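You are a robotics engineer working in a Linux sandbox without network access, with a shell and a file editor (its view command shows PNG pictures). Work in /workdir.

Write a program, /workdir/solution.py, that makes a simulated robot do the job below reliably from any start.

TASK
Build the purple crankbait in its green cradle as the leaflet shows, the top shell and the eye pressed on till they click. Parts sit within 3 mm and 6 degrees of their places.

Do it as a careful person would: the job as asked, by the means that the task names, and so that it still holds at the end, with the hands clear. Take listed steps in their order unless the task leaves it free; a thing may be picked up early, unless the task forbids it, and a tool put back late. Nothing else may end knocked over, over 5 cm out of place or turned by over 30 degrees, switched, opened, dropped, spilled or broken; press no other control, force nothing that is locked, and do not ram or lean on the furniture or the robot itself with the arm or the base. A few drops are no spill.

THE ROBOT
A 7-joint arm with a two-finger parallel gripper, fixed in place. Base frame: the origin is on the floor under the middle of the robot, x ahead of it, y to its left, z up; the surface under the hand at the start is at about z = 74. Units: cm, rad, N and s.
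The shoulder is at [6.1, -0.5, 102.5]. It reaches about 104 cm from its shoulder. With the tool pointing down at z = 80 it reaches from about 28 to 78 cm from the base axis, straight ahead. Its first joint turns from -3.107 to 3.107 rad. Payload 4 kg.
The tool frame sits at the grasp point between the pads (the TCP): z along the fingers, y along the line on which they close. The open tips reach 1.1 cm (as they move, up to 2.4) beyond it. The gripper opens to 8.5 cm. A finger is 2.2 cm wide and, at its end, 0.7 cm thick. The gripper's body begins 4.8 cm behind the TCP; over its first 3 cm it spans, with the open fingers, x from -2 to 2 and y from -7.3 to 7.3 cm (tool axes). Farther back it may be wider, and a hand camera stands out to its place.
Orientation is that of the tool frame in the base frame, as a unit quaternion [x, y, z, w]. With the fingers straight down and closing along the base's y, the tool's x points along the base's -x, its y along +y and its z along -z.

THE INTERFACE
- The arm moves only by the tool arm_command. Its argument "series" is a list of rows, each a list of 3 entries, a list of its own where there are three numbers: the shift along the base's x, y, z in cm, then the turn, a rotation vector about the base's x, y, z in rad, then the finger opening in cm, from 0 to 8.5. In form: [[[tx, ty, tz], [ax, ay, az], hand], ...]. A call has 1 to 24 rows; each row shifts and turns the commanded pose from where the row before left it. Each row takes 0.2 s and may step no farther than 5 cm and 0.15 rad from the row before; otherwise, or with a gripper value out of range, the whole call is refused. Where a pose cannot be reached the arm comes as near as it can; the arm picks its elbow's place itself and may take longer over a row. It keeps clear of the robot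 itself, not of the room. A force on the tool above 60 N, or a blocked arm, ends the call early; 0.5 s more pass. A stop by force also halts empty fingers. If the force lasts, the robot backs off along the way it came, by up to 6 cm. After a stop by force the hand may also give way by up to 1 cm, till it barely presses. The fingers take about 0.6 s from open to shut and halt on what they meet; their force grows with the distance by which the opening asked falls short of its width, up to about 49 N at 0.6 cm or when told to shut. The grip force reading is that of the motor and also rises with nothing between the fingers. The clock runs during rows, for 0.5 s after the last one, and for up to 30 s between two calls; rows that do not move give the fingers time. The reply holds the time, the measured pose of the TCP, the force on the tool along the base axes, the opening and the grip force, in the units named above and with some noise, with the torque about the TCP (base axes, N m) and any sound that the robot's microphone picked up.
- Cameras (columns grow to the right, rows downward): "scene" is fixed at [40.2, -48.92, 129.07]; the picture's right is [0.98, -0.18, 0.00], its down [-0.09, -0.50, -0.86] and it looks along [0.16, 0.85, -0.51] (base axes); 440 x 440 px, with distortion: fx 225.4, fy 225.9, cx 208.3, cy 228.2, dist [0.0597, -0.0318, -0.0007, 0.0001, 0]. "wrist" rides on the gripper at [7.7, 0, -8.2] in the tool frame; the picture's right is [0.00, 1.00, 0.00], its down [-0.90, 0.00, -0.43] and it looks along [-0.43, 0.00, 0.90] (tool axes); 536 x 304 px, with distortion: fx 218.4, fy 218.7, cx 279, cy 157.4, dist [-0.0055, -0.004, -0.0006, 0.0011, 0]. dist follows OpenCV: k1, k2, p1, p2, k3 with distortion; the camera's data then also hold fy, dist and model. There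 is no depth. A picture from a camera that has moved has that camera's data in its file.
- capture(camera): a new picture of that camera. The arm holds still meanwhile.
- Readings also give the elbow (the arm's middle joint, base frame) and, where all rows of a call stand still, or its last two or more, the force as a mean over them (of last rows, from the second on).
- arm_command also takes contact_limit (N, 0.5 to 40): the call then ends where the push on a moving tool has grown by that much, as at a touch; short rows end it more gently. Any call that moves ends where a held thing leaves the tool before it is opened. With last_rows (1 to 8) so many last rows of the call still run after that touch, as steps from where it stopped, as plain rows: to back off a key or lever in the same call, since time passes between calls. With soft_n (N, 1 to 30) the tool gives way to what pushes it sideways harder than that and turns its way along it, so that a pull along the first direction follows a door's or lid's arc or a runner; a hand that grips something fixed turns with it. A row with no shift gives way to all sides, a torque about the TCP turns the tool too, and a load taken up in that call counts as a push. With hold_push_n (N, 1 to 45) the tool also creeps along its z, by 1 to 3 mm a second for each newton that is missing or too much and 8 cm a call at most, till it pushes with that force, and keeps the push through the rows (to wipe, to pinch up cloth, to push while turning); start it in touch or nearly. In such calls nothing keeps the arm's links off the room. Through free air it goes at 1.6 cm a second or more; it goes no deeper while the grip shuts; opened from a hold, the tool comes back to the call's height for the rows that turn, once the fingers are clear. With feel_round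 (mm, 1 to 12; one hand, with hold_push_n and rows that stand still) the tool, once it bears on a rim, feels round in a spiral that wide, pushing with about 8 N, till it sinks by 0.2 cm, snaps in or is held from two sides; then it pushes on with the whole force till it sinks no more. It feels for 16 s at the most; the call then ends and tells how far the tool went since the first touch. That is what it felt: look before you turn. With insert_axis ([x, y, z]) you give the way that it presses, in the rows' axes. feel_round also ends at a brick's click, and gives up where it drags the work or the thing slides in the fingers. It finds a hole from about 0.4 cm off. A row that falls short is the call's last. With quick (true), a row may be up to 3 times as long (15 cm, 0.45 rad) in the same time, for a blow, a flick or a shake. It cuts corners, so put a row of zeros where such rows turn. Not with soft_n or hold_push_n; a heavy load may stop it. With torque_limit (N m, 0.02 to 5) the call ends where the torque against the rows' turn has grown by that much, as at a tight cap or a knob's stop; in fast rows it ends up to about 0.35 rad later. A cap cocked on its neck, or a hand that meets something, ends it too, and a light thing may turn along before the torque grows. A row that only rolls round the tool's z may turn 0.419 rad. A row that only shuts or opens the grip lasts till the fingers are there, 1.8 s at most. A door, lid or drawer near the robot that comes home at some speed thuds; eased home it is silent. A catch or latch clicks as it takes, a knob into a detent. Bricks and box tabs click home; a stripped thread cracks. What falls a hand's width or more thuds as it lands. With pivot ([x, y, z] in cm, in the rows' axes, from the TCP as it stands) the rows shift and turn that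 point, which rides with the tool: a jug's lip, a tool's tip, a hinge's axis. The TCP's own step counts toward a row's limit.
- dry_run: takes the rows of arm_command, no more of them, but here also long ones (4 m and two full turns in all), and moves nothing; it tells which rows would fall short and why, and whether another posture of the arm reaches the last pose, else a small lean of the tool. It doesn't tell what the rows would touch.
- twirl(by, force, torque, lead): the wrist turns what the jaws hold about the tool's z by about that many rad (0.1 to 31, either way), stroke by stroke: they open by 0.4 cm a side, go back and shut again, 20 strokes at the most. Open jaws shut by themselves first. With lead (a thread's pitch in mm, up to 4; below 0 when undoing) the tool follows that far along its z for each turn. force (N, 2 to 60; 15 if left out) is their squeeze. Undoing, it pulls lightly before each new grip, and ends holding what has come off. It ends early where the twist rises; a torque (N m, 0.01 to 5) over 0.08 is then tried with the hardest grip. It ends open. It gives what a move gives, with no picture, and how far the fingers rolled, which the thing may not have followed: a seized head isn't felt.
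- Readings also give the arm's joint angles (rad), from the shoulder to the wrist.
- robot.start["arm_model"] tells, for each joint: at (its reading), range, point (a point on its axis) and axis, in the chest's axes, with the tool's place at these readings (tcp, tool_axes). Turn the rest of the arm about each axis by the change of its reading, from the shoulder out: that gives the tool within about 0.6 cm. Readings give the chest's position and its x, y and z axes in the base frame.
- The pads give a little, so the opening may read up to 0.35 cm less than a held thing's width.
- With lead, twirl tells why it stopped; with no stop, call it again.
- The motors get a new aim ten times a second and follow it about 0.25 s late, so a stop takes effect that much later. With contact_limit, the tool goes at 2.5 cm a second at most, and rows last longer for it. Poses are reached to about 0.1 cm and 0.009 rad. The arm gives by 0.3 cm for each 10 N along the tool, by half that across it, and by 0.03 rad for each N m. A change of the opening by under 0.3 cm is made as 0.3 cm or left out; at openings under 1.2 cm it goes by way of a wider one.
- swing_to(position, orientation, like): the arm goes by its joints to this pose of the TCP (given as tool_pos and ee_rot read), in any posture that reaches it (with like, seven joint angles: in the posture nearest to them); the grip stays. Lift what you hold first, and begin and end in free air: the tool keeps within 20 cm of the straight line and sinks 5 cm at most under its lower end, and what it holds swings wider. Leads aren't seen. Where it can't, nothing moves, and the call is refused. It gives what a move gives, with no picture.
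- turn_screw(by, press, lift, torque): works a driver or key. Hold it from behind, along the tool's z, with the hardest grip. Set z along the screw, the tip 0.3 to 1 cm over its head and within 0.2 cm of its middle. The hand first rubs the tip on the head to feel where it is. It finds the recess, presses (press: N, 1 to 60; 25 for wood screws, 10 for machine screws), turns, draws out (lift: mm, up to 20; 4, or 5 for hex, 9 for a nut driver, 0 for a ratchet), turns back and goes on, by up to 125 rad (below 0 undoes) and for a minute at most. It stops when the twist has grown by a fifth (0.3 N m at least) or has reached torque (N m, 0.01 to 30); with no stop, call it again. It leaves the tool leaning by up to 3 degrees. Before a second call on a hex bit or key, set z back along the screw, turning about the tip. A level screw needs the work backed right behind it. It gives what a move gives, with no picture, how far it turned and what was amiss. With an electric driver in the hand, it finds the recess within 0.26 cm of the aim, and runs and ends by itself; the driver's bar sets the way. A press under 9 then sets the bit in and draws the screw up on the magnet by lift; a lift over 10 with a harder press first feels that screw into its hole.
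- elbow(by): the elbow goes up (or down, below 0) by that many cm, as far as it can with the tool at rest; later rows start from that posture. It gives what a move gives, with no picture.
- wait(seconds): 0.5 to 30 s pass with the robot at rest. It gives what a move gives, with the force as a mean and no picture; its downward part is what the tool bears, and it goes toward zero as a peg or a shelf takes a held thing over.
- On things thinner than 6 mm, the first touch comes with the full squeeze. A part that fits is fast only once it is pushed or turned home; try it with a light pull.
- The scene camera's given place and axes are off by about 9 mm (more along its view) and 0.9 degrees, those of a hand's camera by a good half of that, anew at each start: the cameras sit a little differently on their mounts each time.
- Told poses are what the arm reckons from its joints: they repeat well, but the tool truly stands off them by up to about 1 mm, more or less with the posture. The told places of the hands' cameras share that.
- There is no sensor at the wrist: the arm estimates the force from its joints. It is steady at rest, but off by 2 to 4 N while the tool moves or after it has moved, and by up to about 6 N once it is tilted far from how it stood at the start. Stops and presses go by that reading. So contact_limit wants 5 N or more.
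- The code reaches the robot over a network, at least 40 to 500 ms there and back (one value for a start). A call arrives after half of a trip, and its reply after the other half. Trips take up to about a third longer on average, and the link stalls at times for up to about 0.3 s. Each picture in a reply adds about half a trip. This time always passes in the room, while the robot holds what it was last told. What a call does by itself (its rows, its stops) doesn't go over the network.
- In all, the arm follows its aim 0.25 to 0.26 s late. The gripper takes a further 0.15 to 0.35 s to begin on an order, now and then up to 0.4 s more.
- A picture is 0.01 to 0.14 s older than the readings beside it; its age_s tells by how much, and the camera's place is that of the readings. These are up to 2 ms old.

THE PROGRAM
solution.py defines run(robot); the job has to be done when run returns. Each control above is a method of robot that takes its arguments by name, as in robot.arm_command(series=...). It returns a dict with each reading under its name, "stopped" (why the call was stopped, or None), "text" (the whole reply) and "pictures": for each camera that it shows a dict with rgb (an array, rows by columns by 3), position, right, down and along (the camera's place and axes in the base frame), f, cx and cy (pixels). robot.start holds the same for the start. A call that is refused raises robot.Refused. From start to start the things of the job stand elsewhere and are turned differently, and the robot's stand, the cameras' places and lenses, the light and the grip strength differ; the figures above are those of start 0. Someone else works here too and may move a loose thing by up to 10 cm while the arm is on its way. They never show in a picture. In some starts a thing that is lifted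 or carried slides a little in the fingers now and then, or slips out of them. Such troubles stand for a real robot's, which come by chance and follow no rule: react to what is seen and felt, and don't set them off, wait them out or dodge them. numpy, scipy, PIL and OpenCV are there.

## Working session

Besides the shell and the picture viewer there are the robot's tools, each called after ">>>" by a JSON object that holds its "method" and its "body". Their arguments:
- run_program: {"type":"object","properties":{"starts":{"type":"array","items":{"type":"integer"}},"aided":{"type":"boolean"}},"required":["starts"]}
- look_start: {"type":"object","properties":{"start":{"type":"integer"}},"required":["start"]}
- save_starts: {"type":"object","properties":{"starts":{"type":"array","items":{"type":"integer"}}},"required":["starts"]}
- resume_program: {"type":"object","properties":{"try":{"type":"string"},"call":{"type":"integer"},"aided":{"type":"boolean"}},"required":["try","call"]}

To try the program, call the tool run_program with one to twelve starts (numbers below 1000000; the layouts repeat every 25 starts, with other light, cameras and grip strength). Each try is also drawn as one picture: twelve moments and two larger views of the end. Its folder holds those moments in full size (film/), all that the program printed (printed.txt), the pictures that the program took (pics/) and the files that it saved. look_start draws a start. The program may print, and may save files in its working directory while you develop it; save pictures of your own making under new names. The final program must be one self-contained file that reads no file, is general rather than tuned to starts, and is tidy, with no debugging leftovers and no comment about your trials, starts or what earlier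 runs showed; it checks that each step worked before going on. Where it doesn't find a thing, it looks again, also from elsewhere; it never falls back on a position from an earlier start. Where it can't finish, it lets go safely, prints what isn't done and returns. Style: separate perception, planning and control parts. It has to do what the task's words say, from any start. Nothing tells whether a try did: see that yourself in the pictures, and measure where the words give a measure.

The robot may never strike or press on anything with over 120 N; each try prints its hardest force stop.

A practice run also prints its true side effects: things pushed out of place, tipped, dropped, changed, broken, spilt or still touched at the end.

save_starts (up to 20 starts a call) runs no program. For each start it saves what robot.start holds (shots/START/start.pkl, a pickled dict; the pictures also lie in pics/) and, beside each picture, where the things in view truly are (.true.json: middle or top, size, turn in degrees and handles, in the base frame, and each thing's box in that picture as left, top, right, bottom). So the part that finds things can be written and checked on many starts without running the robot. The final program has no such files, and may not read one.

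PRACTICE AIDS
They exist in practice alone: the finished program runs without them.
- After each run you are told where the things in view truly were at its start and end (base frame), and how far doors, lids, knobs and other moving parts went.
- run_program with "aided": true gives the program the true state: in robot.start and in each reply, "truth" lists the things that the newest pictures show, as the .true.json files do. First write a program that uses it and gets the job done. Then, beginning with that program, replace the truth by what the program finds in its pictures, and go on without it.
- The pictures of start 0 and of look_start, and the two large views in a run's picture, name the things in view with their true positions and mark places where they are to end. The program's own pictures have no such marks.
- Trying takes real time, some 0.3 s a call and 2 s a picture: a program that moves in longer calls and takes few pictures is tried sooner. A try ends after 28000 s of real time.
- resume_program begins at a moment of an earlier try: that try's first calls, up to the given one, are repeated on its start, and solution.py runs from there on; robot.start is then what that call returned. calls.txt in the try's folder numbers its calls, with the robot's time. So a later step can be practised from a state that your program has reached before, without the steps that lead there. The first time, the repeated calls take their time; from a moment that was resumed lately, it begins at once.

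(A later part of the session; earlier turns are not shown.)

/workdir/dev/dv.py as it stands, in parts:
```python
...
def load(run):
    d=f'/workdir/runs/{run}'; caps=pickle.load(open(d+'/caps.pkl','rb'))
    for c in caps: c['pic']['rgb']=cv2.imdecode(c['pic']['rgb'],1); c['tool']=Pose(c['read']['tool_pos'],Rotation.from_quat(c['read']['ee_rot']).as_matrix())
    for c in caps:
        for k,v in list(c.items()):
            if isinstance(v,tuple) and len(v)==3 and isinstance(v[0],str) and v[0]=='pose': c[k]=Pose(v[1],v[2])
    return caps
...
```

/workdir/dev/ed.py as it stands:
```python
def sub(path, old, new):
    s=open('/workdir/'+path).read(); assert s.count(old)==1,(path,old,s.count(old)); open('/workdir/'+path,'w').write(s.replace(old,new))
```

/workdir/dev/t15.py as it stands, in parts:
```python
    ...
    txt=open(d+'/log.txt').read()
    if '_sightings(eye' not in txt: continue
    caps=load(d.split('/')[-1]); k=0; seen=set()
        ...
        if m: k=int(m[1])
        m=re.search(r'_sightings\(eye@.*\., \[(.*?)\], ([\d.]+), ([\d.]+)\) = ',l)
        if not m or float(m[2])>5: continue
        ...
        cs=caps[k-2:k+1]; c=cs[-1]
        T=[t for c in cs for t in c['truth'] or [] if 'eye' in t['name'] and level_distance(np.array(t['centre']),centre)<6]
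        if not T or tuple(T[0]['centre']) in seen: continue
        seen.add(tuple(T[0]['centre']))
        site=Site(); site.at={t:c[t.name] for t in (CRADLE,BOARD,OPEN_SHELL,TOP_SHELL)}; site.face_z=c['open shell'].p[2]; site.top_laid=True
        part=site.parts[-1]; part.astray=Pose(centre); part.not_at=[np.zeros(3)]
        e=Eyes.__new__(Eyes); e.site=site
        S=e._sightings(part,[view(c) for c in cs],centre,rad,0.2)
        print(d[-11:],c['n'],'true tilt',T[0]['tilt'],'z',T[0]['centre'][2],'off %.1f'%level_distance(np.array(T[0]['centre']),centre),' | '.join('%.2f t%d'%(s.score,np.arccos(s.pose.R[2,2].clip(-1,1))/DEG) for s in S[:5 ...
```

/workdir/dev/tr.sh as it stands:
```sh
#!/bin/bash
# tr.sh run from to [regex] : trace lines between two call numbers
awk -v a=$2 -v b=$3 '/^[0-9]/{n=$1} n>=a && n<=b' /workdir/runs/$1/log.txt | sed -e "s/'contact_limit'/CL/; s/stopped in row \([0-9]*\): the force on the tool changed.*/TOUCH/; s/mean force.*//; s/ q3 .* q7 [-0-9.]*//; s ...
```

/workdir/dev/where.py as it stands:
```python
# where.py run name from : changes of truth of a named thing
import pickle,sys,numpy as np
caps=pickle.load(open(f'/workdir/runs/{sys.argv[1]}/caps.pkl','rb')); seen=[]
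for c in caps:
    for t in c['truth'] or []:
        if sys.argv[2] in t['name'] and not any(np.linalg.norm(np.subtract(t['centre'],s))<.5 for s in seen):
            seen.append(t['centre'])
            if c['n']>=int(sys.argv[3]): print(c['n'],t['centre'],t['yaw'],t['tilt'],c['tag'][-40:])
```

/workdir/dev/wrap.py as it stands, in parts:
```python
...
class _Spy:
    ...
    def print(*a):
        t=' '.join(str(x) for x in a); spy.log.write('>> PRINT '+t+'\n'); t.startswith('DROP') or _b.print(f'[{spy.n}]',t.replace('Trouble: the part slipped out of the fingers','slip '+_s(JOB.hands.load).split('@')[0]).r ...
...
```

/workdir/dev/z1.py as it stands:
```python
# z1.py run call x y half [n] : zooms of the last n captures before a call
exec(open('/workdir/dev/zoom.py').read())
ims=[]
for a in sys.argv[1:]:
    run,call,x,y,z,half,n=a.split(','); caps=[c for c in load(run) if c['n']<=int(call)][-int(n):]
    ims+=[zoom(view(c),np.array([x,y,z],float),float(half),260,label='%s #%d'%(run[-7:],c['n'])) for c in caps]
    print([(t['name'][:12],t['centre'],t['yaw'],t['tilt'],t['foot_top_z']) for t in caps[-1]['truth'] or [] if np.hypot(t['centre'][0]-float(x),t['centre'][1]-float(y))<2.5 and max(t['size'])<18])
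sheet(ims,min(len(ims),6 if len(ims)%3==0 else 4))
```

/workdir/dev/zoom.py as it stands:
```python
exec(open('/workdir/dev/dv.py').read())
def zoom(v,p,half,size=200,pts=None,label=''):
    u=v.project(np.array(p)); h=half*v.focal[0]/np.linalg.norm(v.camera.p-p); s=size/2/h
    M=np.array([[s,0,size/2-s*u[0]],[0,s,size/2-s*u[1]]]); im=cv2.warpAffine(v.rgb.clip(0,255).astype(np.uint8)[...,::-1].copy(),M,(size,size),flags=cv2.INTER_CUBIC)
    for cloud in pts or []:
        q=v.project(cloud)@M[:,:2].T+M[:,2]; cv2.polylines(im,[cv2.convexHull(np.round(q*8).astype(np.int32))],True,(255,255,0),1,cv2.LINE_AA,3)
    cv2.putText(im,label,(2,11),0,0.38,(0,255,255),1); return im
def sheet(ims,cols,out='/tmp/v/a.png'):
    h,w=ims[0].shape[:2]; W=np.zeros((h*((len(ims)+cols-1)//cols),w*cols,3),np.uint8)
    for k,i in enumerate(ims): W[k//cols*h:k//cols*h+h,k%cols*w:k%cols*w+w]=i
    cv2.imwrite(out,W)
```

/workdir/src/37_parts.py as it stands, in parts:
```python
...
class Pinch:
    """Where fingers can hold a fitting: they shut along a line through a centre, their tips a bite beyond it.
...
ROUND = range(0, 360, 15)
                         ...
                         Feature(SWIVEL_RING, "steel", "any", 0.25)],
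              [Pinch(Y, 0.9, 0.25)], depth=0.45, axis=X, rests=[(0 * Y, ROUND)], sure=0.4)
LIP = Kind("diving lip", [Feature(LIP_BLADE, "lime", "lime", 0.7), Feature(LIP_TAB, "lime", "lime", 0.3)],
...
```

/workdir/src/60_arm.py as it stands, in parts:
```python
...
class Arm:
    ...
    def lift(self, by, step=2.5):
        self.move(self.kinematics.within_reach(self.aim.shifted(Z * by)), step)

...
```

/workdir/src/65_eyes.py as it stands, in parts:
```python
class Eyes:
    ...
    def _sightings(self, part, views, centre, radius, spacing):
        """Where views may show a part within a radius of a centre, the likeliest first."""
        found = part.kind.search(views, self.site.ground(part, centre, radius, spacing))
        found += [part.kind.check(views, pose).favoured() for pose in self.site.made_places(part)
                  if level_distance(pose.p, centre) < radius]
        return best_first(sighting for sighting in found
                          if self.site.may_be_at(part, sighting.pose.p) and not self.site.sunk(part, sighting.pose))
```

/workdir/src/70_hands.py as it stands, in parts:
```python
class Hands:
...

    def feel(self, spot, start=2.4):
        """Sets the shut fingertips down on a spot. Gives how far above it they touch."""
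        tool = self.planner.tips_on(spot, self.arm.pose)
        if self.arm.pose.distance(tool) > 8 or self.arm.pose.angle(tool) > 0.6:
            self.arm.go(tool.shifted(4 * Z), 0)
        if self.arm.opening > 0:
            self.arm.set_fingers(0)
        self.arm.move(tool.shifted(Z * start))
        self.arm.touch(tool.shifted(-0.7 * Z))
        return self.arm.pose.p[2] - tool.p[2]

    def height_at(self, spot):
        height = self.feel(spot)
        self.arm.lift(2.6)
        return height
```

>>> {"method": "run_program", "body": {"starts": [100,101,102,103,104,105,106,107,108,109,110,111], "aided": true}}

```text
start 100: the program ran to its end; ended at 1238 s after 583 calls; force stops 0; side effects: none; picture: runs/035_start100/film.png
truly, at the start (base frame, cm): lure cradle middle [65.6, 19.2, 75.2], turned -175.0 degrees; open lure shell middle [66.6, 52.0, 76.7], turned 83.0 degrees; rattle ball middle [60.6, -2.6, 76.5], turned -4.0 degrees; rattle ball middle [60.3, -7.6, 76.5], turned -4.0 degrees; rattle ball middle [59.9, -12.6, 76.5], turned -4.0 degrees; lead ballast middle [72.8, -3.4, 76.7], turned -4.0 degrees; lead ballast middle [72.4, -8.4, 76.7], turned -4.0 degrees; brass swivel middle [66.1, -2.9, 76.5], turned -4.0 degrees; brass swivel middle [65.8, -7.9, 76.5], turned -4.0 degrees; brass swivel middle [65.5, -12.9, 76.5], turned -4.0 degrees; diving lip middle [73.2, -14.9, 77.2], turned -4.0 degrees; top lure shell middle [74.8, 57.0, 75.9], turned 97.0 degrees; crankbait eye middle [61.9, -16.7, 76.3], turned -94.0 degrees; fittings board middle [67.4, -9.0, 75.2], turned -94.0 degrees
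truly, at the end (base frame, cm): lure cradle middle [65.6, 19.2, 75.2], turned -175.0 degrees; open lure shell middle [65.8, 19.3, 76.7], turned -176.0 degrees; brass swivel middle [74.0, 19.8, 77.2], turned 4.0 degrees; brass swivel middle [66.7, 21.7, 77.2], turned 94.0 degrees; brass swivel middle [57.7, 18.6, 77.2], turned -176.0 degrees; diving lip middle [73.5, 22.8, 77.2], turned 49.0 degrees; top lure shell middle [65.8, 19.3, 77.9], turned -176.0 degrees; crankbait eye middle [72.0, 19.6, 78.6], turned 140.0 degrees; crankbait leaflet middle [91.3, 10.8, 87.3], turned -88.0 degrees; shell board middle [73.2, 46.8, 75.3], turned -86.0 degrees; fittings board middle [67.4, -9.0, 75.2], turned -94.0 degrees
[419] slip eye; [460] slip eye; [583] nball 0; [583] The crankbait is built.;

start 101: the program ran to its end; ended at 921 s after 403 calls; force stops 0; side effects: none; picture: runs/035_start101/film.png
truly, at the start (base frame, cm): lure cradle middle [53.8, -5.3, 75.2], turned -73.0 degrees; open lure shell middle [54.2, 26.3, 76.7], turned -110.0 degrees; rattle ball middle [51.2, -29.6, 76.5], turned 8.0 degrees; rattle ball middle [52.0, -34.6, 76.5], turned 8.0 degrees; rattle ball middle [52.7, -39.5, 76.5], turned 8.0 degrees; lead ballast middle [63.3, -27.8, 76.7], turned 8.0 degrees; lead ballast middle [64.0, -32.8, 76.7], turned 8.0 degrees; brass swivel middle [56.7, -28.8, 76.5], turned 8.0 degrees; brass swivel middle [57.4, -33.8, 76.5], turned 8.0 degrees; brass swivel middle [58.1, -38.7, 76.5], turned 8.0 degrees; diving lip middle [66.2, -39.1, 77.2], turned 8.0 degrees; top lure shell middle [62.6, 27.5, 76.4], turned 67.0 degrees; crankbait eye middle [55.4, -43.1, 76.3], turned -82.0 degrees; fittings board middle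 [59.2, -34.5, 75.2], turned -82.0 degrees; crankbait leaflet middle [85.5, -16.9, 87.3], turned -86.0 degrees
truly, at the end (base frame, cm): lure cradle middle [53.8, -5.3, 75.2], turned -73.0 degrees; open lure shell middle [53.9, -5.2, 76.7], turned -74.0 degrees; brass swivel middle [51.8, 2.8, 77.2], turned 106.0 degrees; brass swivel middle [51.4, -4.8, 77.2], turned -164.0 degrees; brass swivel middle [56.3, -13.0, 77.2], turned -73.0 degrees; diving lip middle [48.8, 1.5, 77.2], turned 153.0 degrees; top lure shell middle [53.9, -5.2, 77.9], turned -74.0 degrees; crankbait eye middle [52.3, 0.8, 78.6], turned -163.0 degrees; shell board middle [57.1, 23.4, 75.3], turned -110.0 degrees; crankbait leaflet middle [85.5, -16.9, 87.3], turned -86.0 degrees; fittings board middle [59.2, -34.5, 75.2], turned -82.0 degrees
[403] nball 0; [403] The crankbait is built.;

start 102: the program ran to its end; ended at 955 s after 420 calls; force stops 0; side effects: none; picture: runs/035_start102/film.png
truly, at the start (base frame, cm): lure cradle middle [47.4, -50.1, 75.2], turned -154.0 degrees; open lure shell middle [61.0, -21.3, 76.7], turned -166.0 degrees; rattle ball middle [24.9, -56.2, 76.5], turned -51.0 degrees; rattle ball middle [21.0, -59.4, 76.5], turned -51.0 degrees; rattle ball middle [17.1, -62.5, 76.5], turned -51.0 degrees; lead ballast middle [32.5, -65.8, 76.7], turned -51.0 degrees; lead ballast middle [28.6, -68.9, 76.7], turned -51.0 degrees; brass swivel middle [28.4, -60.6, 76.5], turned -51.0 degrees; brass swivel middle [24.5, -63.7, 76.5], turned -51.0 degrees; brass swivel middle [20.6, -66.8, 76.5], turned -51.0 degrees; diving lip middle [24.3, -73.9, 77.2], turned -51.0 degrees; top lure shell middle [65.7, -30.8, 76.5],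 turned -144.0 degrees; crankbait eye middle [15.4, -66.7, 76.3], turned -141.0 degrees; fittings board middle [24.7, -65.6, 75.2], turned -141.0 degrees
truly, at the end (base frame, cm): lure cradle middle [47.4, -50.1, 75.2], turned -154.0 degrees; open lure shell middle [47.7, -50.2, 76.7], turned -154.0 degrees; brass swivel middle [55.2, -46.7, 77.2], turned 26.0 degrees; brass swivel middle [47.6, -47.7, 77.2], turned 116.0 degrees; diving lip middle [53.5, -43.9, 77.2], turned 72.0 degrees; top lure shell middle [47.7, -50.2, 77.9], turned -154.0 degrees; crankbait eye middle [53.3, -47.6, 78.6], turned -63.0 degrees; crankbait leaflet middle [64.1, -65.0, 87.3], turned -133.0 degrees; shell board middle [62.7, -26.7, 75.3], turned -144.0 degrees; fittings board middle [24.7, -65.6, 75.2], turned -141.0 degrees
[420] nball 2; [420] The crankbait is built.;

start 103: the program ran to its end; ended at 1048 s after 446 calls; force stops 0; side effects: none; picture: runs/035_start103/film.png
truly, at the start (base frame, cm): lure cradle middle [41.1, -48.3, 75.2], turned -61.0 degrees; open lure shell middle [50.5, -23.5, 76.5], turned 72.0 degrees; rattle ball middle [22.2, -56.0, 76.5], turned -48.0 degrees; rattle ball middle [18.5, -59.4, 76.5], turned -48.0 degrees; rattle ball middle [14.8, -62.7, 76.5], turned -48.0 degrees; lead ballast middle [30.4, -65.1, 76.7], turned -48.0 degrees; lead ballast middle [26.6, -68.5, 76.7], turned -48.0 degrees; brass swivel middle [25.9, -60.2, 76.5], turned -48.0 degrees; brass swivel middle [22.2, -63.5, 76.5], turned -48.0 degrees; brass swivel middle [18.5, -66.8, 76.5], turned -48.0 degrees; diving lip middle [22.6, -73.7, 77.2], turned -48.0 degrees; top lure shell middle [64.3, -25.0, 76.5], turned -101.0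 degrees; crankbait eye middle [13.3, -67.0, 76.3], turned -138.0 degrees; fittings board middle [22.5, -65.4, 75.2], turned -138.0 degrees
truly, at the end (base frame, cm): lure cradle middle [41.1, -48.3, 75.2], turned -61.0 degrees; open lure shell middle [41.2, -48.4, 76.7], turned -61.0 degrees; brass swivel middle [37.4, -41.1, 77.2], turned 119.0 degrees; brass swivel middle [38.7, -48.6, 77.2], turned -151.0 degrees; diving lip middle [34.8, -43.0, 77.2], turned 165.0 degrees; top lure shell middle [41.2, -48.4, 77.9], turned -61.0 degrees; crankbait eye middle [38.4, -42.9, 78.6], turned -145.0 degrees; crankbait leaflet middle [63.4, -62.8, 87.3], turned -134.0 degrees; fittings board middle [22.6, -65.3, 75.2], turned -138.0 degrees; shell board middle [59.4, -24.1, 75.3], turned -101.0 degrees
[446] nball 2; [446] The crankbait is built.;

start 104: the program ran to its end; ended at 1231 s after 507 calls; force stops 0; side effects: none; picture: runs/035_start104/film.png
truly, at the start (base frame, cm): lure cradle middle [65.8, 25.9, 75.2], turned 11.0 degrees; open lure shell middle [55.2, 67.5, 76.3], turned 126.0 degrees; rattle ball middle [60.1, 6.7, 76.5], turned -14.0 degrees; rattle ball middle [58.9, 1.8, 76.5], turned -14.0 degrees; rattle ball middle [57.6, -3.0, 76.5], turned -14.0 degrees; lead ballast middle [71.9, 3.7, 76.7], turned -14.0 degrees; lead ballast middle [70.7, -1.2, 76.7], turned -14.0 degrees; brass swivel middle [65.5, 5.3, 76.5], turned -14.0 degrees; brass swivel middle [64.2, 0.5, 76.5], turned -14.0 degrees; brass swivel middle [63.0, -4.4, 76.5], turned -14.0 degrees; diving lip middle [70.3, -7.8, 77.2], turned -14.0 degrees; top lure shell middle [66.7, 54.8, 76.5], turned -112.0 degrees; crankbait eye middle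 [58.8, -7.4, 76.3], turned -104.0 degrees; towel tray middle [43.5, -45.7, 75.1], turned -90.0 degrees
truly, at the end (base frame, cm): lure cradle middle [65.8, 25.9, 75.2], turned 11.0 degrees; open lure shell middle [66.0, 26.0, 76.7], turned 11.0 degrees; brass swivel middle [57.8, 24.7, 77.2], turned -170.0 degrees; brass swivel middle [65.4, 23.6, 77.2], turned -79.0 degrees; brass swivel middle [73.9, 27.5, 77.2], turned 8.0 degrees; diving lip middle [58.8, 21.7, 77.2], turned -123.0 degrees; top lure shell middle [66.0, 26.0, 77.9], turned 11.0 degrees; crankbait eye middle [59.8, 25.1, 78.6], turned -79.0 degrees; fittings board middle [65.6, -0.9, 75.2], turned -104.0 degrees; crankbait leaflet middle [91.7, 32.9, 87.3], turned -90.0 degrees; shell board middle [62.1, 56.6, 75.3], turned -112.0 degrees
[36] the open shell is not where it was; [68] the open shell is not seen in the fingers; [506] nball 0; [506] The crankbait is built.;

start 105: the program ran to its end; ended at 1156 s after 496 calls; force stops 0; side effects: none; picture: runs/035_start105/film.png
truly, at the start (base frame, cm): lure cradle middle [42.4, -49.1, 75.2], turned -31.0 degrees; open lure shell middle [78.3, -30.1, 76.7], turned -144.0 degrees; diving lip middle [28.1, -73.3, 77.2], turned -29.0 degrees; top lure shell middle [81.9, -37.5, 76.5], turned -149.0 degrees; shell board middle [81.0, -33.7, 75.3], turned -144.0 degrees
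truly, at the end (base frame, cm): lure cradle middle [42.4, -49.1, 75.2], turned -31.0 degrees; open lure shell middle [42.5, -49.3, 76.7], turned -31.0 degrees; brass swivel middle [35.5, -45.0, 77.2], turned 149.0 degrees; brass swivel middle [40.4, -50.7, 77.2], turned -121.0 degrees; brass swivel middle [49.5, -53.4, 77.2], turned -30.0 degrees; diving lip middle [34.3, -47.7, 77.2], turned -166.0 degrees; top lure shell middle [42.5, -49.3, 77.9], turned -31.0 degrees; crankbait eye middle [37.3, -46.0, 78.6], turned -120.0 degrees; fittings board middle [25.3, -65.6, 75.2], turned -119.0 degrees; crankbait leaflet middle [63.7, -67.6, 87.3], turned -133.0 degrees
[496] nball 0; [496] The crankbait is built.;

start 106: the program ran to its end; ended at 1317 s after 559 calls; force stops 0; side effects: none; picture: runs/035_start106/film.png
truly, at the start (base frame, cm): lure cradle middle [35.8, 58.8, 75.2], turned -122.0 degrees; open lure shell middle [6.9, 75.6, 76.2], turned -52.0 degrees; rattle ball middle [48.8, 38.8, 76.5], turned 32.0 degrees; rattle ball middle [51.5, 34.5, 76.5], turned 32.0 degrees; rattle ball middle [54.2, 30.3, 76.5], turned 32.0 degrees; lead ballast middle [59.1, 45.3, 76.7], turned 32.0 degrees; lead ballast middle [61.8, 41.1, 76.7], turned 32.0 degrees; brass swivel middle [53.5, 41.7, 76.5], turned 32.0 degrees; brass swivel middle [56.1, 37.5, 76.5], turned 32.0 degrees; brass swivel middle [58.8, 33.3, 76.5], turned 32.0 degrees; diving lip middle [66.3, 36.2, 77.2], turned 32.0 degrees; top lure shell middle [20.9, 78.4, 76.5], turned -34.0 degrees; crankbait eye middle [58.2, 28.1, 76.3], turned -58.0 degrees; fittings board middle [58.1, 37.5, 75.2], turned -58.0 degrees
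truly, at the end (base frame, cm): lure cradle middle [35.8, 58.8, 75.2], turned -122.0 degrees; open lure shell middle [35.7, 59.1, 76.7], turned -122.0 degrees; brass swivel middle [40.2, 66.0, 77.2], turned 58.0 degrees; brass swivel middle [34.4, 61.2, 77.2], turned 148.0 degrees; brass swivel middle [31.5, 52.2, 77.2], turned -122.0 degrees; diving lip middle [37.5, 67.3, 77.2], turned 102.0 degrees; top lure shell middle [35.7, 59.1, 77.9], turned -122.0 degrees; crankbait eye middle [39.2, 64.2, 78.6], turned -32.0 degrees; crankbait leaflet middle [48.3, 84.3, 87.3], turned -45.0 degrees; shell board middle [18.1, 74.3, 75.3], turned -34.0 degrees; fittings board middle [58.0, 37.6, 75.2], turned -58.0 degrees
[353] slip top shell; [559] nball 0; [559] The crankbait is built.;

start 107: the program ran to its end; ended at 8161 s after 3804 calls; force stops 0; side effects: none; picture: runs/035_start107/film.png
truly, at the start (base frame, cm): lure cradle middle [67.4, 9.0, 75.2], turned -175.0 degrees; open lure shell middle [64.1, 38.8, 76.6], turned 146.0 degrees; rattle ball middle [62.5, -6.2, 76.5], turned -4.0 degrees; rattle ball middle [62.1, -11.1, 76.5], turned -4.0 degrees; rattle ball middle [61.7, -16.1, 76.5], turned -4.0 degrees; lead ballast middle [74.7, -7.1, 76.7], turned -4.0 degrees; brass swivel middle [68.0, -6.6, 76.5], turned -4.0 degrees; brass swivel middle [67.6, -11.6, 76.5], turned -4.0 degrees; brass swivel middle [67.2, -16.5, 76.5], turned -4.0 degrees; diving lip middle [75.0, -18.6, 77.2], turned -4.0 degrees; top lure shell middle [74.7, 47.3, 76.5], turned -58.0 degrees; crankbait eye middle [63.6, -20.3, 76.3], turned -94.0 degrees
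truly, at the end (base frame, cm): lure cradle middle [67.4, 9.0, 75.2], turned -175.0 degrees; open lure shell middle [67.6, 8.9, 76.7], turned -174.0 degrees; brass swivel middle [67.6, -11.6, 76.5], turned -4.0 degrees; brass swivel middle [67.2, -16.6, 76.5], turned -4.0 degrees; diving lip middle [75.0, -18.7, 77.2], turned -4.0 degrees; top lure shell middle [74.7, 47.3, 76.5], turned -58.0 degrees; crankbait eye middle [63.6, -20.3, 76.3], turned -94.0 degrees; towel tray middle [48.5, -60.7, 75.1], turned -90.0 degrees; fittings board middle [69.2, -12.7, 75.2], turned -94.0 degrees
[193] slip swivel; [241] slip swivel; [369] the swivel was not found; [1666] slip swivel; [3802] the swivel cannot be brought into its seat; [3803] Not done: one swivel is not in its seat; one swivel is not in its seat; one swivel is not in its seat; one diving lip is not in its seat; one eye is not in its seat; the top shell is not pressed on; the eye is not pressed in.;

start 108: the program ran to its end; ended at 977 s after 418 calls; force stops 0; side effects: none; picture: runs/035_start108/film.png
truly, at the start (base frame, cm): lure cradle middle [56.4, -7.1, 75.2], turned 160.0 degrees; open lure shell middle [51.3, 19.6, 76.1], turned 178.0 degrees; rattle ball middle [45.2, -37.1, 76.5], turned 28.0 degrees; rattle ball middle [47.6, -41.5, 76.5], turned 28.0 degrees; rattle ball middle [49.9, -45.9, 76.5], turned 28.0 degrees; lead ballast middle [55.9, -31.3, 76.7], turned 28.0 degrees; lead ballast middle [58.3, -35.7, 76.7], turned 28.0 degrees; brass swivel middle [50.1, -34.5, 76.5], turned 28.0 degrees; brass swivel middle [52.4, -38.9, 76.5], turned 28.0 degrees; brass swivel middle [54.8, -43.3, 76.5], turned 28.0 degrees; diving lip middle [62.4, -40.9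, 77.2], turned 28.0 degrees; top lure shell middle [65.1, 17.9, 76.5], turned -97.0 degrees; crankbait eye middle [53.7, -48.4, 76.3], turned -62.0 degrees; fittings board middle [54.4, -39.0, 75.2], turned -62.0 degrees; crankbait leaflet middle [84.1, -4.1, 87.3], turned -91.0 degrees
truly, at the end (base frame, cm): lure cradle middle [56.4, -7.1, 75.2], turned 159.0 degrees; open lure shell middle [56.6, -7.0, 76.7], turned 159.0 degrees; brass swivel middle [64.3, -10.0, 77.2], turned -21.0 degrees; brass swivel middle [58.4, -5.2, 77.2], turned 69.0 degrees; brass swivel middle [49.0, -4.2, 77.2], turned 159.0 degrees; diving lip middle [65.0, -7.0, 77.2], turned 25.0 degrees; top lure shell middle [56.6, -7.0, 77.9], turned 159.0 degrees; crankbait eye middle [62.4, -9.4, 78.6], turned -111.0 degrees; crankbait leaflet middle [84.1, -4.1, 87.3], turned -91.0 degrees; shell board middle [60.1, 18.5, 75.3], turned -97.0 degrees; fittings board middle [54.3, -38.9, 75.2], turned -62.0 degrees
[418] nball 0; [418] The crankbait is built.;

start 109: the program ran to its end; ended at 1112 s after 424 calls; force stops 0; side effects: none; picture: runs/035_start109/film.png
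truly, at the start (base frame, cm): lure cradle middle [64.7, -1.9, 75.2], turned 82.0 degrees; open lure shell middle [48.0, 18.2, 76.1], turned 163.0 degrees; rattle ball middle [52.2, -23.2, 76.5], turned -15.0 degrees; rattle ball middle [50.9, -28.0, 76.5], turned -15.0 degrees; rattle ball middle [49.6, -32.9, 76.5], turned -15.0 degrees; lead ballast middle [64.0, -26.4, 76.7], turned -15.0 degrees; lead ballast middle [62.7, -31.2, 76.7], turned -15.0 degrees; brass swivel middle [57.6, -24.6, 76.5], turned -15.0 degrees; brass swivel middle [56.3, -29.5, 76.5], turned -15.0 degrees; brass swivel middle [55.0, -34.3, 76.5], turned -15.0 degrees; diving lip middle [62.2, -37.8, 77.2], turned -15.0 degrees; top lure shell middle [62.5, 24.6, 76.5], turned 92.0 degrees; crankbait eye middle [50.7, -37.3, 76.3], turned -105.0 degrees; shell board middle [56.1, 25.9, 75.3], turned -91.0 degrees
truly, at the end (base frame, cm): lure cradle middle [64.7, -1.9, 75.2], turned 82.0 degrees; brass swivel middle [63.6, -10.0, 77.2], turned -99.0 degrees; brass swivel middle [67.0, -3.3, 77.2], turned -8.0 degrees; diving lip middle [66.6, -10.2, 77.2], turned -54.0 degrees; top lure shell middle [64.9, -1.9, 77.9], turned 82.0 degrees; crankbait eye middle [63.8, -8.0, 78.6], turned -8.0 degrees; crankbait leaflet middle [85.1, -0.5, 87.3], turned -92.0 degrees; fittings board middle [57.6, -30.9, 75.2], turned -105.0 degrees; shell board middle [56.1, 25.9, 75.3], turned -91.0 degrees
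[424] nball 2; [424] The crankbait is built.;

start 110: the program ran to its end; ended at 1259 s after 556 calls; force stops 0; side effects: none; picture: runs/035_start110/film.png
truly, at the start (base frame, cm): lure cradle middle [58.7, 9.2, 75.2], turned 28.0 degrees; open lure shell middle [51.6, 44.7, 76.4], turned -25.0 degrees; rattle ball middle [53.7, -15.6, 76.5], turned -4.0 degrees; rattle ball middle [53.3, -20.6, 76.5], turned -4.0 degrees; lead ballast middle [66.2, -11.5, 76.7], turned -4.0 degrees; lead ballast middle [65.8, -16.5, 76.7], turned -4.0 degrees; brass swivel middle [59.2, -16.0, 76.5], turned -4.0 degrees; brass swivel middle [58.8, -21.0, 76.5], turned -4.0 degrees; diving lip middle [66.6, -23.0, 77.2], turned -4.0 degrees; top lure shell middle [62.0, 31.5, 76.3], turned -155.0 degrees; crankbait eye middle [55.2, -24.7, 76.3], turned -94.0 degrees; fittings board middle [60.8, -17.1, 75.2], turned -94.0 degrees
truly, at the end (base frame, cm): lure cradle middle [58.7, 9.2, 75.2], turned 28.0 degrees; open lure shell middle [58.8, 9.1, 76.7], turned 28.0 degrees; brass swivel middle [51.5, 5.3, 77.2], turned -152.0 degrees; brass swivel middle [59.0, 6.6, 77.2], turned -61.0 degrees; brass swivel middle [66.0, 12.9, 77.2], turned 30.0 degrees; diving lip middle [53.2, 2.8, 77.2], turned -108.0 degrees; top lure shell middle [58.8, 9.1, 77.9], turned 28.0 degrees; crankbait eye middle [53.2, 6.3, 78.6], turned 14.0 degrees; fittings board middle [60.8, -17.2, 75.2], turned -94.0 degrees; crankbait leaflet middle [85.2, 5.9, 87.3], turned -91.0 degrees; shell board middle [60.9, 37.2, 75.3], turned -89.0 degrees
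[354] slip eye; [556] nball 0; [556] The crankbait is built.;

start 111: the program ran to its end; ended at 983 s after 423 calls; force stops 0; side effects: none; picture: runs/035_start111/film.png
truly, at the start (base frame, cm): lure cradle middle [40.5, -45.5, 75.2], turned 105.0 degrees; open lure shell middle [55.5, -20.4, 76.6], turned 71.0 degrees; rattle ball middle [18.7, -57.3, 76.5], turned -45.0 degrees; rattle ball middle [15.2, -60.8, 76.5], turned -45.0 degrees; rattle ball middle [11.7, -64.4, 76.5], turned -45.0 degrees; lead ballast middle [27.4, -65.8, 76.7], turned -45.0 degrees; lead ballast middle [23.9, -69.4, 76.7], turned -45.0 degrees; brass swivel middle [22.6, -61.1, 76.5], turned -45.0 degrees; brass swivel middle [19.1, -64.7, 76.5], turned -45.0 degrees; brass swivel middle [15.6, -68.3, 76.5], turned -45.0 degrees; diving lip middle [20.2, -74.9, 77.2], turned -45.0 degrees; top lure shell middle [63.7, -31.6, 76.5], turned -126.0 degrees; crankbait eye middle [10.4, -68.8, 76.3], turned -135.0 degrees; fittings board middle [19.6, -66.6, 75.2], turned -135.0 degrees
truly, at the end (base frame, cm): lure cradle middle [40.5, -45.5, 75.2], turned 105.0 degrees; open lure shell middle [40.7, -45.6, 76.7], turned 105.0 degrees; brass swivel middle [42.8, -53.6, 77.2], turned -74.0 degrees; brass swivel middle [43.3, -46.1, 77.2], turned 16.0 degrees; brass swivel middle [38.5, -37.8, 77.2], turned 106.0 degrees; diving lip middle [45.7, -52.3, 77.2], turned -28.0 degrees; top lure shell middle [40.7, -45.6, 77.9], turned 105.0 degrees; crankbait eye middle [42.2, -51.6, 78.6], turned -165.0 degrees; crankbait leaflet middle [60.5, -65.3, 87.3], turned -135.0 degrees; fittings board middle [19.6, -66.6, 75.2], turned -134.0 degrees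; shell board middle [59.6, -28.6, 75.3], turned -126.0 degrees
[423] rock [5, 11, 24, 19, 17, 11, 25, 15, 25, 5, 22]; [423] nball 2; [423] The crankbait is built.;
```

```bash
cd /workdir && python dev/where.py 035_start107 swivel 150 | cut -c1-70; dev/tr.sh 035_start107 185 262 '^(_sight|seating_g|turning_g|moving_g|PRINT|bare|take_part|turn_part|sits_in|feel|_touch)|left the tool|heard' 220 | head -20;  dev/tr.sh 035_start107 232 243 '.' 170; dev/tr.sh 035_start107 263 4000 '^(seating_g|PRINT|sits_in|feel)' 120 | cut -c1-75 | uniq -c | head -30
```

```text
199 [76.5, -4.3, 75.6] -78.0 45 survey/find top shell
247 [75.8, -0.4, 75.5] -74.0 90 survey/find top shell
503 [74.1, 9.3, 81.5] -173.0 81 seat_fitting swivel/bring open shell
517 [75.1, 9.5, 78.3] 117.0 90 el/found_in_seat swivel/find_part swive
1672 [74.7, 8.4, 78.7] 122.0 90 survey/find top shell
take_part(swivel, Grip(c0.0 d0 [0.01 0. 2.15] y-0 p-0 r-180 w0.90 s2.20 hold [ 0.01 -0. 2.15] y-0 p-0 r-180)) = [0.01 0. 2.17] y-0 p-0 r180 
193 {d: [0.0, 0.0, 3.22], g: 0.52} p[67.22, -6.65, 83.57] F[2.0, 0.9, -0.7] gap 0.44/0.0 stopped in row 2: the held thing left the tool; the commanded pose is now the measured one
PRINT Trouble: the part slipped out of the fingers
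_sightings(swivel@[67.22 -6.65 81.17] y0 p0 r0, ., [67.22 -6.65 78. ], 4.50, 0.20) = S(0.00 [67.23 -6.65 76.63] y-4 p0 r-0) 
_sightings(swivel@[67.22 -6.65 81.17] y0 p0 r0, ., [67.22 -6.65 74. ], 19, 0.30) = S(0.39 [76.57 -3.37 75.54] y-79 p2 r-4) S(0.39 [76.89 -3.31 74.93] y-78 p7 r-3) S(0.38 [76.44 -3.41 75.78] y-78 p0 r0) [1.5s]
_sightings(swivel@[67.22 -6.65 81.17] y0 p0 r0, ., [76.57 -3.37 75.54], 4.50, 0.20) = S(0.55 [76.4 -3.39 75.78] y-78 p0 r0) S(0.53 [76.4 -3.39 75.85] y-78 p1 r-13) S(0.43 [76.4 -3.36 75.78] y102 p0 r0) [1.3s]
seating_grip(swivel@[76.4 -3.39 75.78] y-78 p0 r0, [-7.31 0.2 0. ] y180 p0 r0) = Grip(c0.1 d0 [0. 0. 2.15] y0 p0 r180 w0.90 s2.20 hold [0. 0. 2.15] y0 p0 r180) 
take_part(swivel@[76.4 -3.39 75.78] y-78 p0 r0, Grip(c0.1 d0 [0. 0. 2.15] y0 p0 r180 w0.90 s2.20 hold [0. 0. 2.15] y0 p0 r180)) = [-0.03 0. 2.03] y0 p0 r180 
241 {d: [0.0, 0.0, 4.08], g: 0.52} p[76.41, -3.39, 83.46] F[0.9, 1.3, -0.6] gap 0.4/0.0 stopped in row 2: the held thing left the tool; the commanded pose is now the measured one
PRINT Trouble: the part slipped out of the fingers
232 capture #47
_sightings(swivel@[67.22 -6.65 81.17] y0 p0 r0, ., [76.57 -3.37 75.54], 4.50, 0.20) = S(0.55 [76.4 -3.39 75.78] y-78 p0 r0) S(0.53 [76.4 -3.39 75.85] y-78 p1 r-13) S(0.43
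found_in_seat(swivel@[67.22 -6.65 81.17] y0 p0 r0) = False [3.4s]
seating_grip(swivel@[76.4 -3.39 75.78] y-78 p0 r0, [-7.31 0.2 0. ] y180 p0 r0) = Grip(c0.1 d0 [0. 0. 2.15] y0 p0 r180 w0.90 s2.20 hold [0. 0. 2.15] y0 p0 r180) 
233 {d: [0.0, -0.0, 4.19], g: 8.5} p[76.64, -3.47, 86.97] F[-0.3, 2.2, -3.0] gap 8.51/0.0 
234 swing t454.1 {} p[76.46, -3.33, 86.98] F[0.6, 1.2, -1.9] gap 8.51/0.1 
235 {d: [-0.06, -0.06, -4.05], g: 2.2} p[76.39, -3.4, 82.91] F[0.3, 1.0, -1.0] gap 2.2/0.2 
236 {d: [0.0, 0.0, -1.79], g: 2.2} p[76.36, -3.47, 81.13] F[1.2, 1.4, 0.0] gap 2.2/0.0 
237 {d: [0.01, 0.02, 0.0], g: 2.2} p[76.41, -3.37, 81.17] F[0.8, 1.9, -0.4] gap 2.2/0.1 
238 {CL: 6.0, d: [-0.0, -0.0, -3.21], g: 2.2} p[76.35, -3.43, 77.81] F[1.6, 2.0, 1.5] gap 2.2/0.0 
239 {d: [0.0, 0.0, 0.0], g: 0.52} p[76.35, -3.43, 77.82] F[1.9, 1.7, 0.6] gap 0.87/30.8 
240 {d: [0.0, 0.0, 1.5], g: 0.52} p[76.33, -3.43, 79.38] F[0.9, 2.0, -0.7] gap 0.87/31.1 
take_part(swivel@[76.4 -3.39 75.78] y-78 p0 r0, Grip(c0.1 d0 [0. 0. 2.15] y0 p0 r180 w0.90 s2.20 hold [0. 0. 2.15] y0 p0 r180)) = [-0.03 0. 2.03] y0 p0 r180 
241 {d: [0.0, 0.0, 4.08], g: 0.52} p[76.41, -3.39, 83.46] F[0.9, 1.3, -0.6] gap 0.4/0.0 stopped in row 2: the held thing left the tool; the commanded pose is now the meas
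PRINT Trouble: the part slipped out of the fingers
242 {d: [0.0, 0.0, 0.0], g: 1.4} p[76.4, -3.39, 83.43] F[0.8, 1.2, -0.6] gap 1.41/0.0 
243 {d: [0.0, -0.0, 3.0], g: 1.4} p[76.37, -3.38, 86.44] F[0.7, 1.6, -0.7] gap 1.41/0.1 
survey()
find(top shell, [74.99 47.45 75.85])
      1 PRINT Trouble: the swivel was not found
      1 seating_grip(swivel@[75.92 -0.72 74.72] y74 p-9 r-4, [-7.31 0.2 0. ] y180 p
      1 feel([74.94 9.45 77.26] y5 p0 r0) = 2.59 
      1 sits_in(swivel, [-7.31 0.2 0. ] y180 p0 r0) = False 
      1 feel([74.94 9.45 77.26] y5 p0 r0) = 2.60 
      1 sits_in(swivel, [-7.31 0.2 0. ] y180 p0 r0) = False 
      1 seating_grip(swivel@[75. 9.73 77.71] y-52 p0 r0, [-7.31 0.2 0. ] y180 p0 r0
      1 feel([74.98 9.44 77.26] y5 p0 r0) = 2.60 
      1 sits_in(swivel, [-7.31 0.2 0. ] y180 p0 r0) = False 
      1 feel([74.98 9.44 77.26] y5 p0 r0) = 2.59 
      1 sits_in(swivel, [-7.31 0.2 0. ] y180 p0 r0) = False 
      1 seating_grip(swivel@[74.99 9.41 77.27] y4 p0 r0, [-7.31 0.2 0. ] y180 p0 r0
      1 feel([74.95 9.4 77.26] y6 p0 r0) = 2.60 
      1 sits_in(swivel, [-7.31 0.2 0. ] y180 p0 r0) = False 
      1 feel([74.95 9.4 77.26] y6 p0 r0) = 2.60 
      1 sits_in(swivel, [-7.31 0.2 0. ] y180 p0 r0) = False 
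      1 seating_grip(swivel@[74.95 9.39 77.27] y4 p0 r-0, [-7.31 0.2 0. ] y180 p0 r
      1 feel([74.96 9.39 77.26] y6 p0 r0) = 2.59 
      1 sits_in(swivel, [-7.31 0.2 0. ] y180 p0 r0) = False 
      1 feel([74.96 9.39 77.26] y6 p0 r0) = 2.61 
      1 sits_in(swivel, [-7.31 0.2 0. ] y180 p0 r0) = False 
      1 seating_grip(swivel@[74.99 9.23 77.56] y62 p-10 r-1, [-7.31 0.2 0. ] y180 p
      1 PRINT Trouble: the part slipped out of the fingers
      1 seating_grip(swivel@[74.89 8.23 77.71] y124 p0 r0, [-7.31 0.2 0. ] y180 p0 
      1 feel([74.96 9.33 77.26] y5 p0 r0) = 2.61 
      1 sits_in(swivel, [-7.31 0.2 0. ] y180 p0 r0) = False 
      1 feel([74.96 9.33 77.26] y5 p0 r0) = 2.62 
      1 sits_in(swivel, [-7.31 0.2 0. ] y180 p0 r0) = False 
      1 seating_grip(swivel@[74.96 9.32 77.27] y5 p0 r-0, [-7.31 0.2 0. ] y180 p0 r
      1 feel([74.99 9.4 77.26] y5 p0 r0) = 2.62 
```

```bash
cd /workdir && python dev/z1.py 035_start107,264,75.8,-0.4,75.5,3,3 035_start107,522,75.1,9.5,78.3,3,3; dev/tr.sh 035_start107 258 300 '^(_sight)' 250 | cut -c45-
```

```text
[('brass swivel', [75.8, -0.4, 75.5], -74.0, 90, [74.0, 77.0])]
[('brass swivel', [75.1, 9.5, 78.3], 117.0, 90, [76.8, 79.8])]
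r0, ., [76.41 -3.39 78. ], 4.50, 0.20) = S(0.24 [75.71 -0.24 74.45] y-45 p0 r0) S(0.23 [75.72 -0.26 74.55] y-47 p1 r5) S(0.22 [76.21 -0.52 74.66] y171 p-9 r3) 
r0, ., [76.41 -3.39 74. ], 19, 0.30) = S(0.08 [76.34 -0.48 74.45] y-166 p0 r0) S(0.08 [ 74.56 -11.89 75.81] y-152 p0 r0) S(0.07 [76.34 -0.47 74.42] y-166 p-3 r0) [1.3s]
r0, ., [73.74 9.51 77.26], 4.50, 0.20) = S(0.00 [75.06 9.42 77.27] y5 p0 r0) 
r0, ., [67.76 9.02 77.26], 4.50, 0.20) = S(0.00 [68.73 10.46 77.27] y95 p0 r-0) 
r0, ., [61.78 8.52 77.26], 4.50, 0.20) = S(0.00 [60.56 8.43 77.27] y-175 p-0 r-0) 
```

View /tmp/v/a.png

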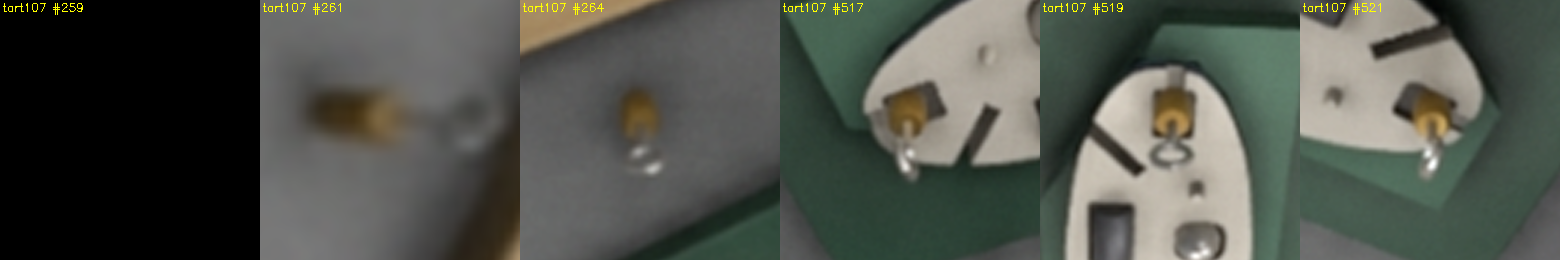

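```bash
cd /workdir && python - <<'E'
exec(open('dev/ed.py').read())
sub('src/37_parts.py','''              [Pinch(Y, 0.9, 0.25)], depth=0.45, axis=X, rests=[(0 * Y, ROUND)], sure=0.4)''',
'''              [Pinch(Y, 0.9, 0.25)], depth=0.45, axis=X, rests=[(0 * Y, ROUND), (-90 * Y, ROUND[:12:3])], sure=0.4)''')
sub('src/70_hands.py','def feel(self, spot, start=2.4):','def feel(self, spot, start=2.9):')
sub('src/70_hands.py','self.arm.lift(2.6)','self.arm.lift(2.9)')
s=open('dev/t15.py').read().replace("_sightings(eye","_sightings(swivel").replace(r"_sightings\(eye",r"_sightings\(swivel").replace("'eye' in t['name']","'swivel' in t['name'] and t['centre'][2] not in (76.5,76.6,77.2)").replace("site.parts[-1]","site.parts[5]").replace("; site.top_laid=True","").replace("T[0]['tilt']","T[0]['foot_top_z']").replace("np.arccos(s.pose.R[2,2]","np.arcsin(s.pose.R[2,0]").replace('S[:5]','S[:4]')
open('dev/t17.py','w').write(s)
E
dev/mk.sh; python dev/t17.py '035_start107' '02[79]*' | cut -c1-130; cat dev/t9.py; python - <<'E'
import pickle
for r in ('035_start111','035_start102','035_start109'):
  caps=pickle.load(open(f'/workdir/runs/{r}/caps.pkl','rb'))
  print(r,' '.join('%d%s'%(c['n'],[t['tilt'] for t in c['truth'] if 'lead' in t['name'] and t['centre'][2]>77]) for c in caps if any('lead' in t['name'] and 77<t['centre'][2]<78 for t in c['truth'])).replace(', ',','))
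E
```

```text
027_start17 345 true tilt [77.0, 78.3] z 77.6 off 0.8 0.58 t0 | 0.53 t0 | 0.46 t0 | 0.43 t-13
027_start17 381 true tilt [76.2, 78.6] z 77.4 off 1.1 0.49 t-11 | 0.48 t0 | 0.47 t13 | 0.41 t0
027_start17 452 true tilt [75.0, 76.3] z 75.7 off 3.4 0.50 t0 | 0.50 t0 | 0.49 t4 | 0.46 t-2
027_start17 519 true tilt [75.0, 76.3] z 75.7 off 1.1 0.49 t10 | 0.48 t0 | 0.47 t0 | 0.46 t7
027_start17 553 true tilt [75.0, 76.3] z 75.6 off 1.0 0.52 t6 | 0.52 t0 | 0.49 t0 | 0.47 t0
027_start17 723 true tilt [73.8, 75.1] z 74.4 off 0.7 0.54 t0 | 0.54 t3 | 0.45 t0 | 0.40 t8
027_start20 441 true tilt [75.1, 76.2] z 75.6 off 3.5 0.61 t0 | 0.56 t0 | 0.45 t0 | 0.42 t1
027_start20 516 true tilt [73.9, 75.0] z 74.4 off 3.1 0.65 t0 | 0.63 t0 | 0.47 t0 | 0.43 t4
027_start21 318 true tilt [75.1, 76.2] z 75.6 off 2.5 0.60 t0 | 0.57 t2 | 0.44 t0 | 0.40 t6
027_start22 401 true tilt [75.0, 76.3] z 75.6 off 0.8 0.61 t0 | 0.56 t4 | 0.46 t0 | 0.42 t-2
027_start22 429 true tilt [75.0, 76.3] z 75.6 off 0.8 0.62 t0 | 0.56 t4 | 0.46 t0 | 0.41 t-4
027_start22 455 true tilt [73.8, 75.1] z 74.4 off 0.9 0.64 t0 | 0.58 t4 | 0.47 t0 | 0.43 t1
027_start22 753 true tilt [73.8, 75.1] z 74.4 off 1.1 0.39 t78 | 0.38 t90 | 0.30 t0 | 0.28 t6
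027_start22 1702 true tilt [76.6, 78.1] z 77.4 off 0.9 0.54 t3 | 0.47 t0 | 0.46 t0 | 0.46 t-9
027_start24 388 true tilt [73.9, 75.0] z 74.4 off 2.3 0.64 t0 | 0.60 t1 | 0.46 t0 | 0.41 t9
027_start24 536 true tilt [75.1, 76.2] z 75.6 off 3.0 0.61 t0 | 0.56 t1 | 0.40 t0 | 0.37 t-7
029_start18 331 true tilt [73.8, 75.1] z 74.5 off 3.4 0.53 t0 | 0.51 t6 | 0.43 t0 | 0.40 t6
029_start18 429 true tilt [75.1, 76.2] z 75.6 off 2.5 0.62 t0 | 0.56 t0 | 0.44 t0 | 0.40 t-3
029_start20 510 true tilt [75.0, 76.3] z 75.6 off 1.8 0.55 t2 | 0.51 t0 | 0.43 t0 | 0.42 t2
029_start22 469 true tilt [75.0, 76.3] z 75.6 off 2.2 0.60 t0 | 0.55 t1 | 0.45 t0 | 0.41 t-1
029_start22 494 true tilt [73.8, 75.1] z 74.4 off 1.1 0.61 t0 | 0.57 t0 | 0.47 t0 | 0.43 t3
029_start23 500 true tilt [73.8, 75.1] z 74.4 off 1.4 0.63 t0 | 0.60 t3 | 0.48 t0 | 0.44 t5
029_start23 524 true tilt [73.8, 75.1] z 74.4 off 0.9 0.61 t0 | 0.56 t0 | 0.46 t0 | 0.42 t-1
029_start23 602 true tilt [75.1, 76.2] z 75.6 off 1.0 0.62 t0 | 0.57 t3 | 0.44 t0 | 0.41 t3
029_start26 343 true tilt [73.8, 75.1] z 74.5 off 1.0 0.56 t0 | 0.54 t6 | 0.47 t0 | 0.43 t2
029_start26 370 true tilt [73.8, 75.1] z 74.5 off 1.0 0.61 t0 | 0.56 t-1 | 0.47 t0 | 0.42 t1
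029_start26 406 true tilt [73.8, 75.1] z 74.4 off 2.6 0.62 t0 | 0.58 t2 | 0.45 t0 | 0.43 t89
029_start26 430 true tilt [73.8, 75.1] z 74.4 off 0.9 0.60 t0 | 0.56 t0 | 0.45 t0 | 0.41 t9
029_start26 468 true tilt [77.1, 78.2] z 77.6 off 0.8 0.64 t0 | 0.58 t2 | 0.45 t0 | 0.41 t-10
029_start26 510 true tilt [76.6, 77.9] z 77.3 off 0.3 0.64 t1 | 0.63 t6 | 0.49 t0 | 0.42 t-2
029_start26 567 true tilt [75.0, 76.3] z 75.6 off 4.7 0.60 t0 | 0.55 t0 | 0.47 t0 | 0.43 t-2
029_start26 607 true tilt [75.1, 76.2] z 75.6 off 0.5 0.63 t0 | 0.60 t4 | 0.46 t0 | 0.42 t-2
029_start26 653 true tilt [75.0, 76.3] z 75.6 off 0.9 0.63 t0 | 0.57 t4 | 0.47 t0 | 0.43 t-4
029_start26 689 true tilt [77.6, 78.7] z 78.2 off 0.8 0.19 t0 | 0.18 t0 | 0.17 t-3 | 0.17 t3
029_start27 324 true tilt [73.8, 75.1] z 74.5 off 2.5 0.56 t0 | 0.54 t3 | 0.46 t0 | 0.44 t77
029_start27 351 true tilt [73.8, 75.1] z 74.5 off 1.2 0.56 t0 | 0.52 t1 | 0.46 t0 | 0.41 t3
029_start28 344 true tilt [75.1, 76.2] z 75.6 off 2.6 0.71 t0 | 0.66 t1 | 0.46 t0 | 0.43 t7
029_start28 423 true tilt [76.5, 78.1] z 77.3 off 1.5 0.57 t3 | 0.57 t1 | 0.49 t0 | 0.42 t6
35_start107 232 true tilt [75.0, 76.3] z 75.6 off 0.9 0.55 t0 | 0.53 t0 | 0.43 t0 | 0.39 t81
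35_start107 268 true tilt [74.0, 77.0] z 75.5 off 3.1 0.36 t90 | 0.34 t88 | 0.24 t0 | 0.22 t0
35_start107 521 true tilt [76.8, 79.8] z 78.3 off 0.2 0.40 t86 | 0.32 t89 | 0.29 t0 | 0.28 t-19
35_start107 1129 true tilt [76.8, 79.8] z 78.3 off 0.1 0.43 t87 | 0.36 t90 | 0.28 t0 | 0.26 t0
35_start107 1693 true tilt [77.2, 80.3] z 78.7 off 1.0 0.48 t90 | 0.44 t88 | 0.26 t7 | 0.26 t0
35_start107 1844 true tilt [76.8, 79.8] z 78.3 off 0.2 0.39 t87 | 0.32 t90 | 0.28 t0 | 0.26 t-9
35_start107 2414 true tilt [76.8, 79.8] z 78.3 off 0.0 0.41 t86 | 0.36 t89 | 0.29 t0 | 0.25 t-10
exec(open('/workdir/dev/dv.py').read())
for d in sorted(glob.glob('/workdir/runs/'+sys.argv[1]),key=lambda d:int(d.split('start')[-1])):
    caps=load(d.split('/')[-1]); L=caps[-1]['open shell']; seq={}
    for c in caps:
        stage='E' if 'end' in c['tag'] else 'P' if 'eye' in c['tag'] else 'T' if 'lay_top' in c['tag'] else 'o'
        for t in c['truth'] or []:
            for name,pk in (('lead ballast',BALLAST_POCKETS),('rattle ball',BALL_POCKETS)):
                if t['name']!=name: continue
                q=L.inverse()(t['centre'])
                for k,p in enumerate(pk):
                    if np.linalg.norm(q-[*p,0])<.45:
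                        s=seq.setdefault(name[:4]+str(k),[]); v=f"{stage}{t['tilt']}"
                        if not s or s[-1]!=v: s.append(v)
    print(d.split('start')[-1],' | '.join(k+' '+' '.join(v[-9:]) for k,v in seq.items()))
035_start111 85[15] 95[15,1] 108[15,15] 120[15,15] 138[15,15] 148[15,15] 161[15,15] 174[15,15] 187[15,15] 200[15,15] 214[15,15] 216[15,15] 218[15,15] 222[15,15] 231[15,15] 248[15,15] 250[15,15] 252[15,15] 256[15,15] 269[15,15] 287[16,15] 289[16,15] 291[16,15] 295[16,15] 303[16,15] 312[16,15] 314[16,15] 316[16,15] 319[16,15] 322[16,15] 327[16,15] 331[16,15] 334[16,15] 339[21,7] 358[21,7] 370[21,5] 379[15,6] 381[15,9] 383[15,8] 397[15,5] 399[15,13] 401[15,11] 403[15,5] 405[15,11] 407[15,24] 409[15,19] 411[15,17] 413[15,11] 415[15,25] 417[15,15] 419[15,25] 421[15,5] 423[15,22]
035_start102 94[15] 102[15,1] 115[15,15] 124[15,15] 137[15,11] 145[15,11] 160[15,9] 168[15,9] 181[15,9] 189[15,9] 202[15,9] 204[15,9] 206[15,9] 210[15,9] 221[15,9] 237[15,15] 239[15,15] 241[15,15] 245[15,15] 254[15,15] 267[15,15] 269[15,15] 271[15,15] 275[15,15] 284[15,15] 296[15,14] 298[15,14] 300[15,14] 304[15,14] 306[15,14] 308[15,14] 312[15,14] 314[15,14] 316[15,14] 319[15,14] 322[15,14] 327[15,14] 331[15,14] 334[15,14] 344[15,15] 360[15,14] 367[15,14] 376[15,14] 378[15,14] 380[15,14] 394[15,14] 396[15,14] 398[15,14] 400[15,14] 402[15,14] 404[15,14] 406[15,14] 408[15,14] 410[15,14] 412[15,14] 414[15,14] 416[15,14] 418[15,14] 420[15,14]
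035_start109 86[15] 99[15,2] 116[12,15] 126[12,15] 144[13,15] 152[13,15] 166[15,15] 178[15,15] 194[15,15] 202[15,15] 215[15,15] 217[15,15] 219[15,15] 223[15,15] 232[15,15] 247[15,15] 249[15,15] 251[15,15] 255[15,15] 263[15,15] 278[15,15] 280[15,15] 282[15,15] 286[15,15] 300[15,15] 313[15,15] 315[15,15] 317[15,15] 320[15,15] 323[15,15] 331[15,15] 335[15,15] 338[15,15] 344[15,15] 365[14,14] 372[14,14] 381[13,14] 383[13,14] 385[13,14] 398[13,13] 400[13,13] 402[13,13] 404[13,13] 406[13,13] 408[13,13] 410[13,13] 412[13,13] 414[13,13] 416[13,13] 418[13,13] 420[13,13] 422[13,13] 424[13,13]
```

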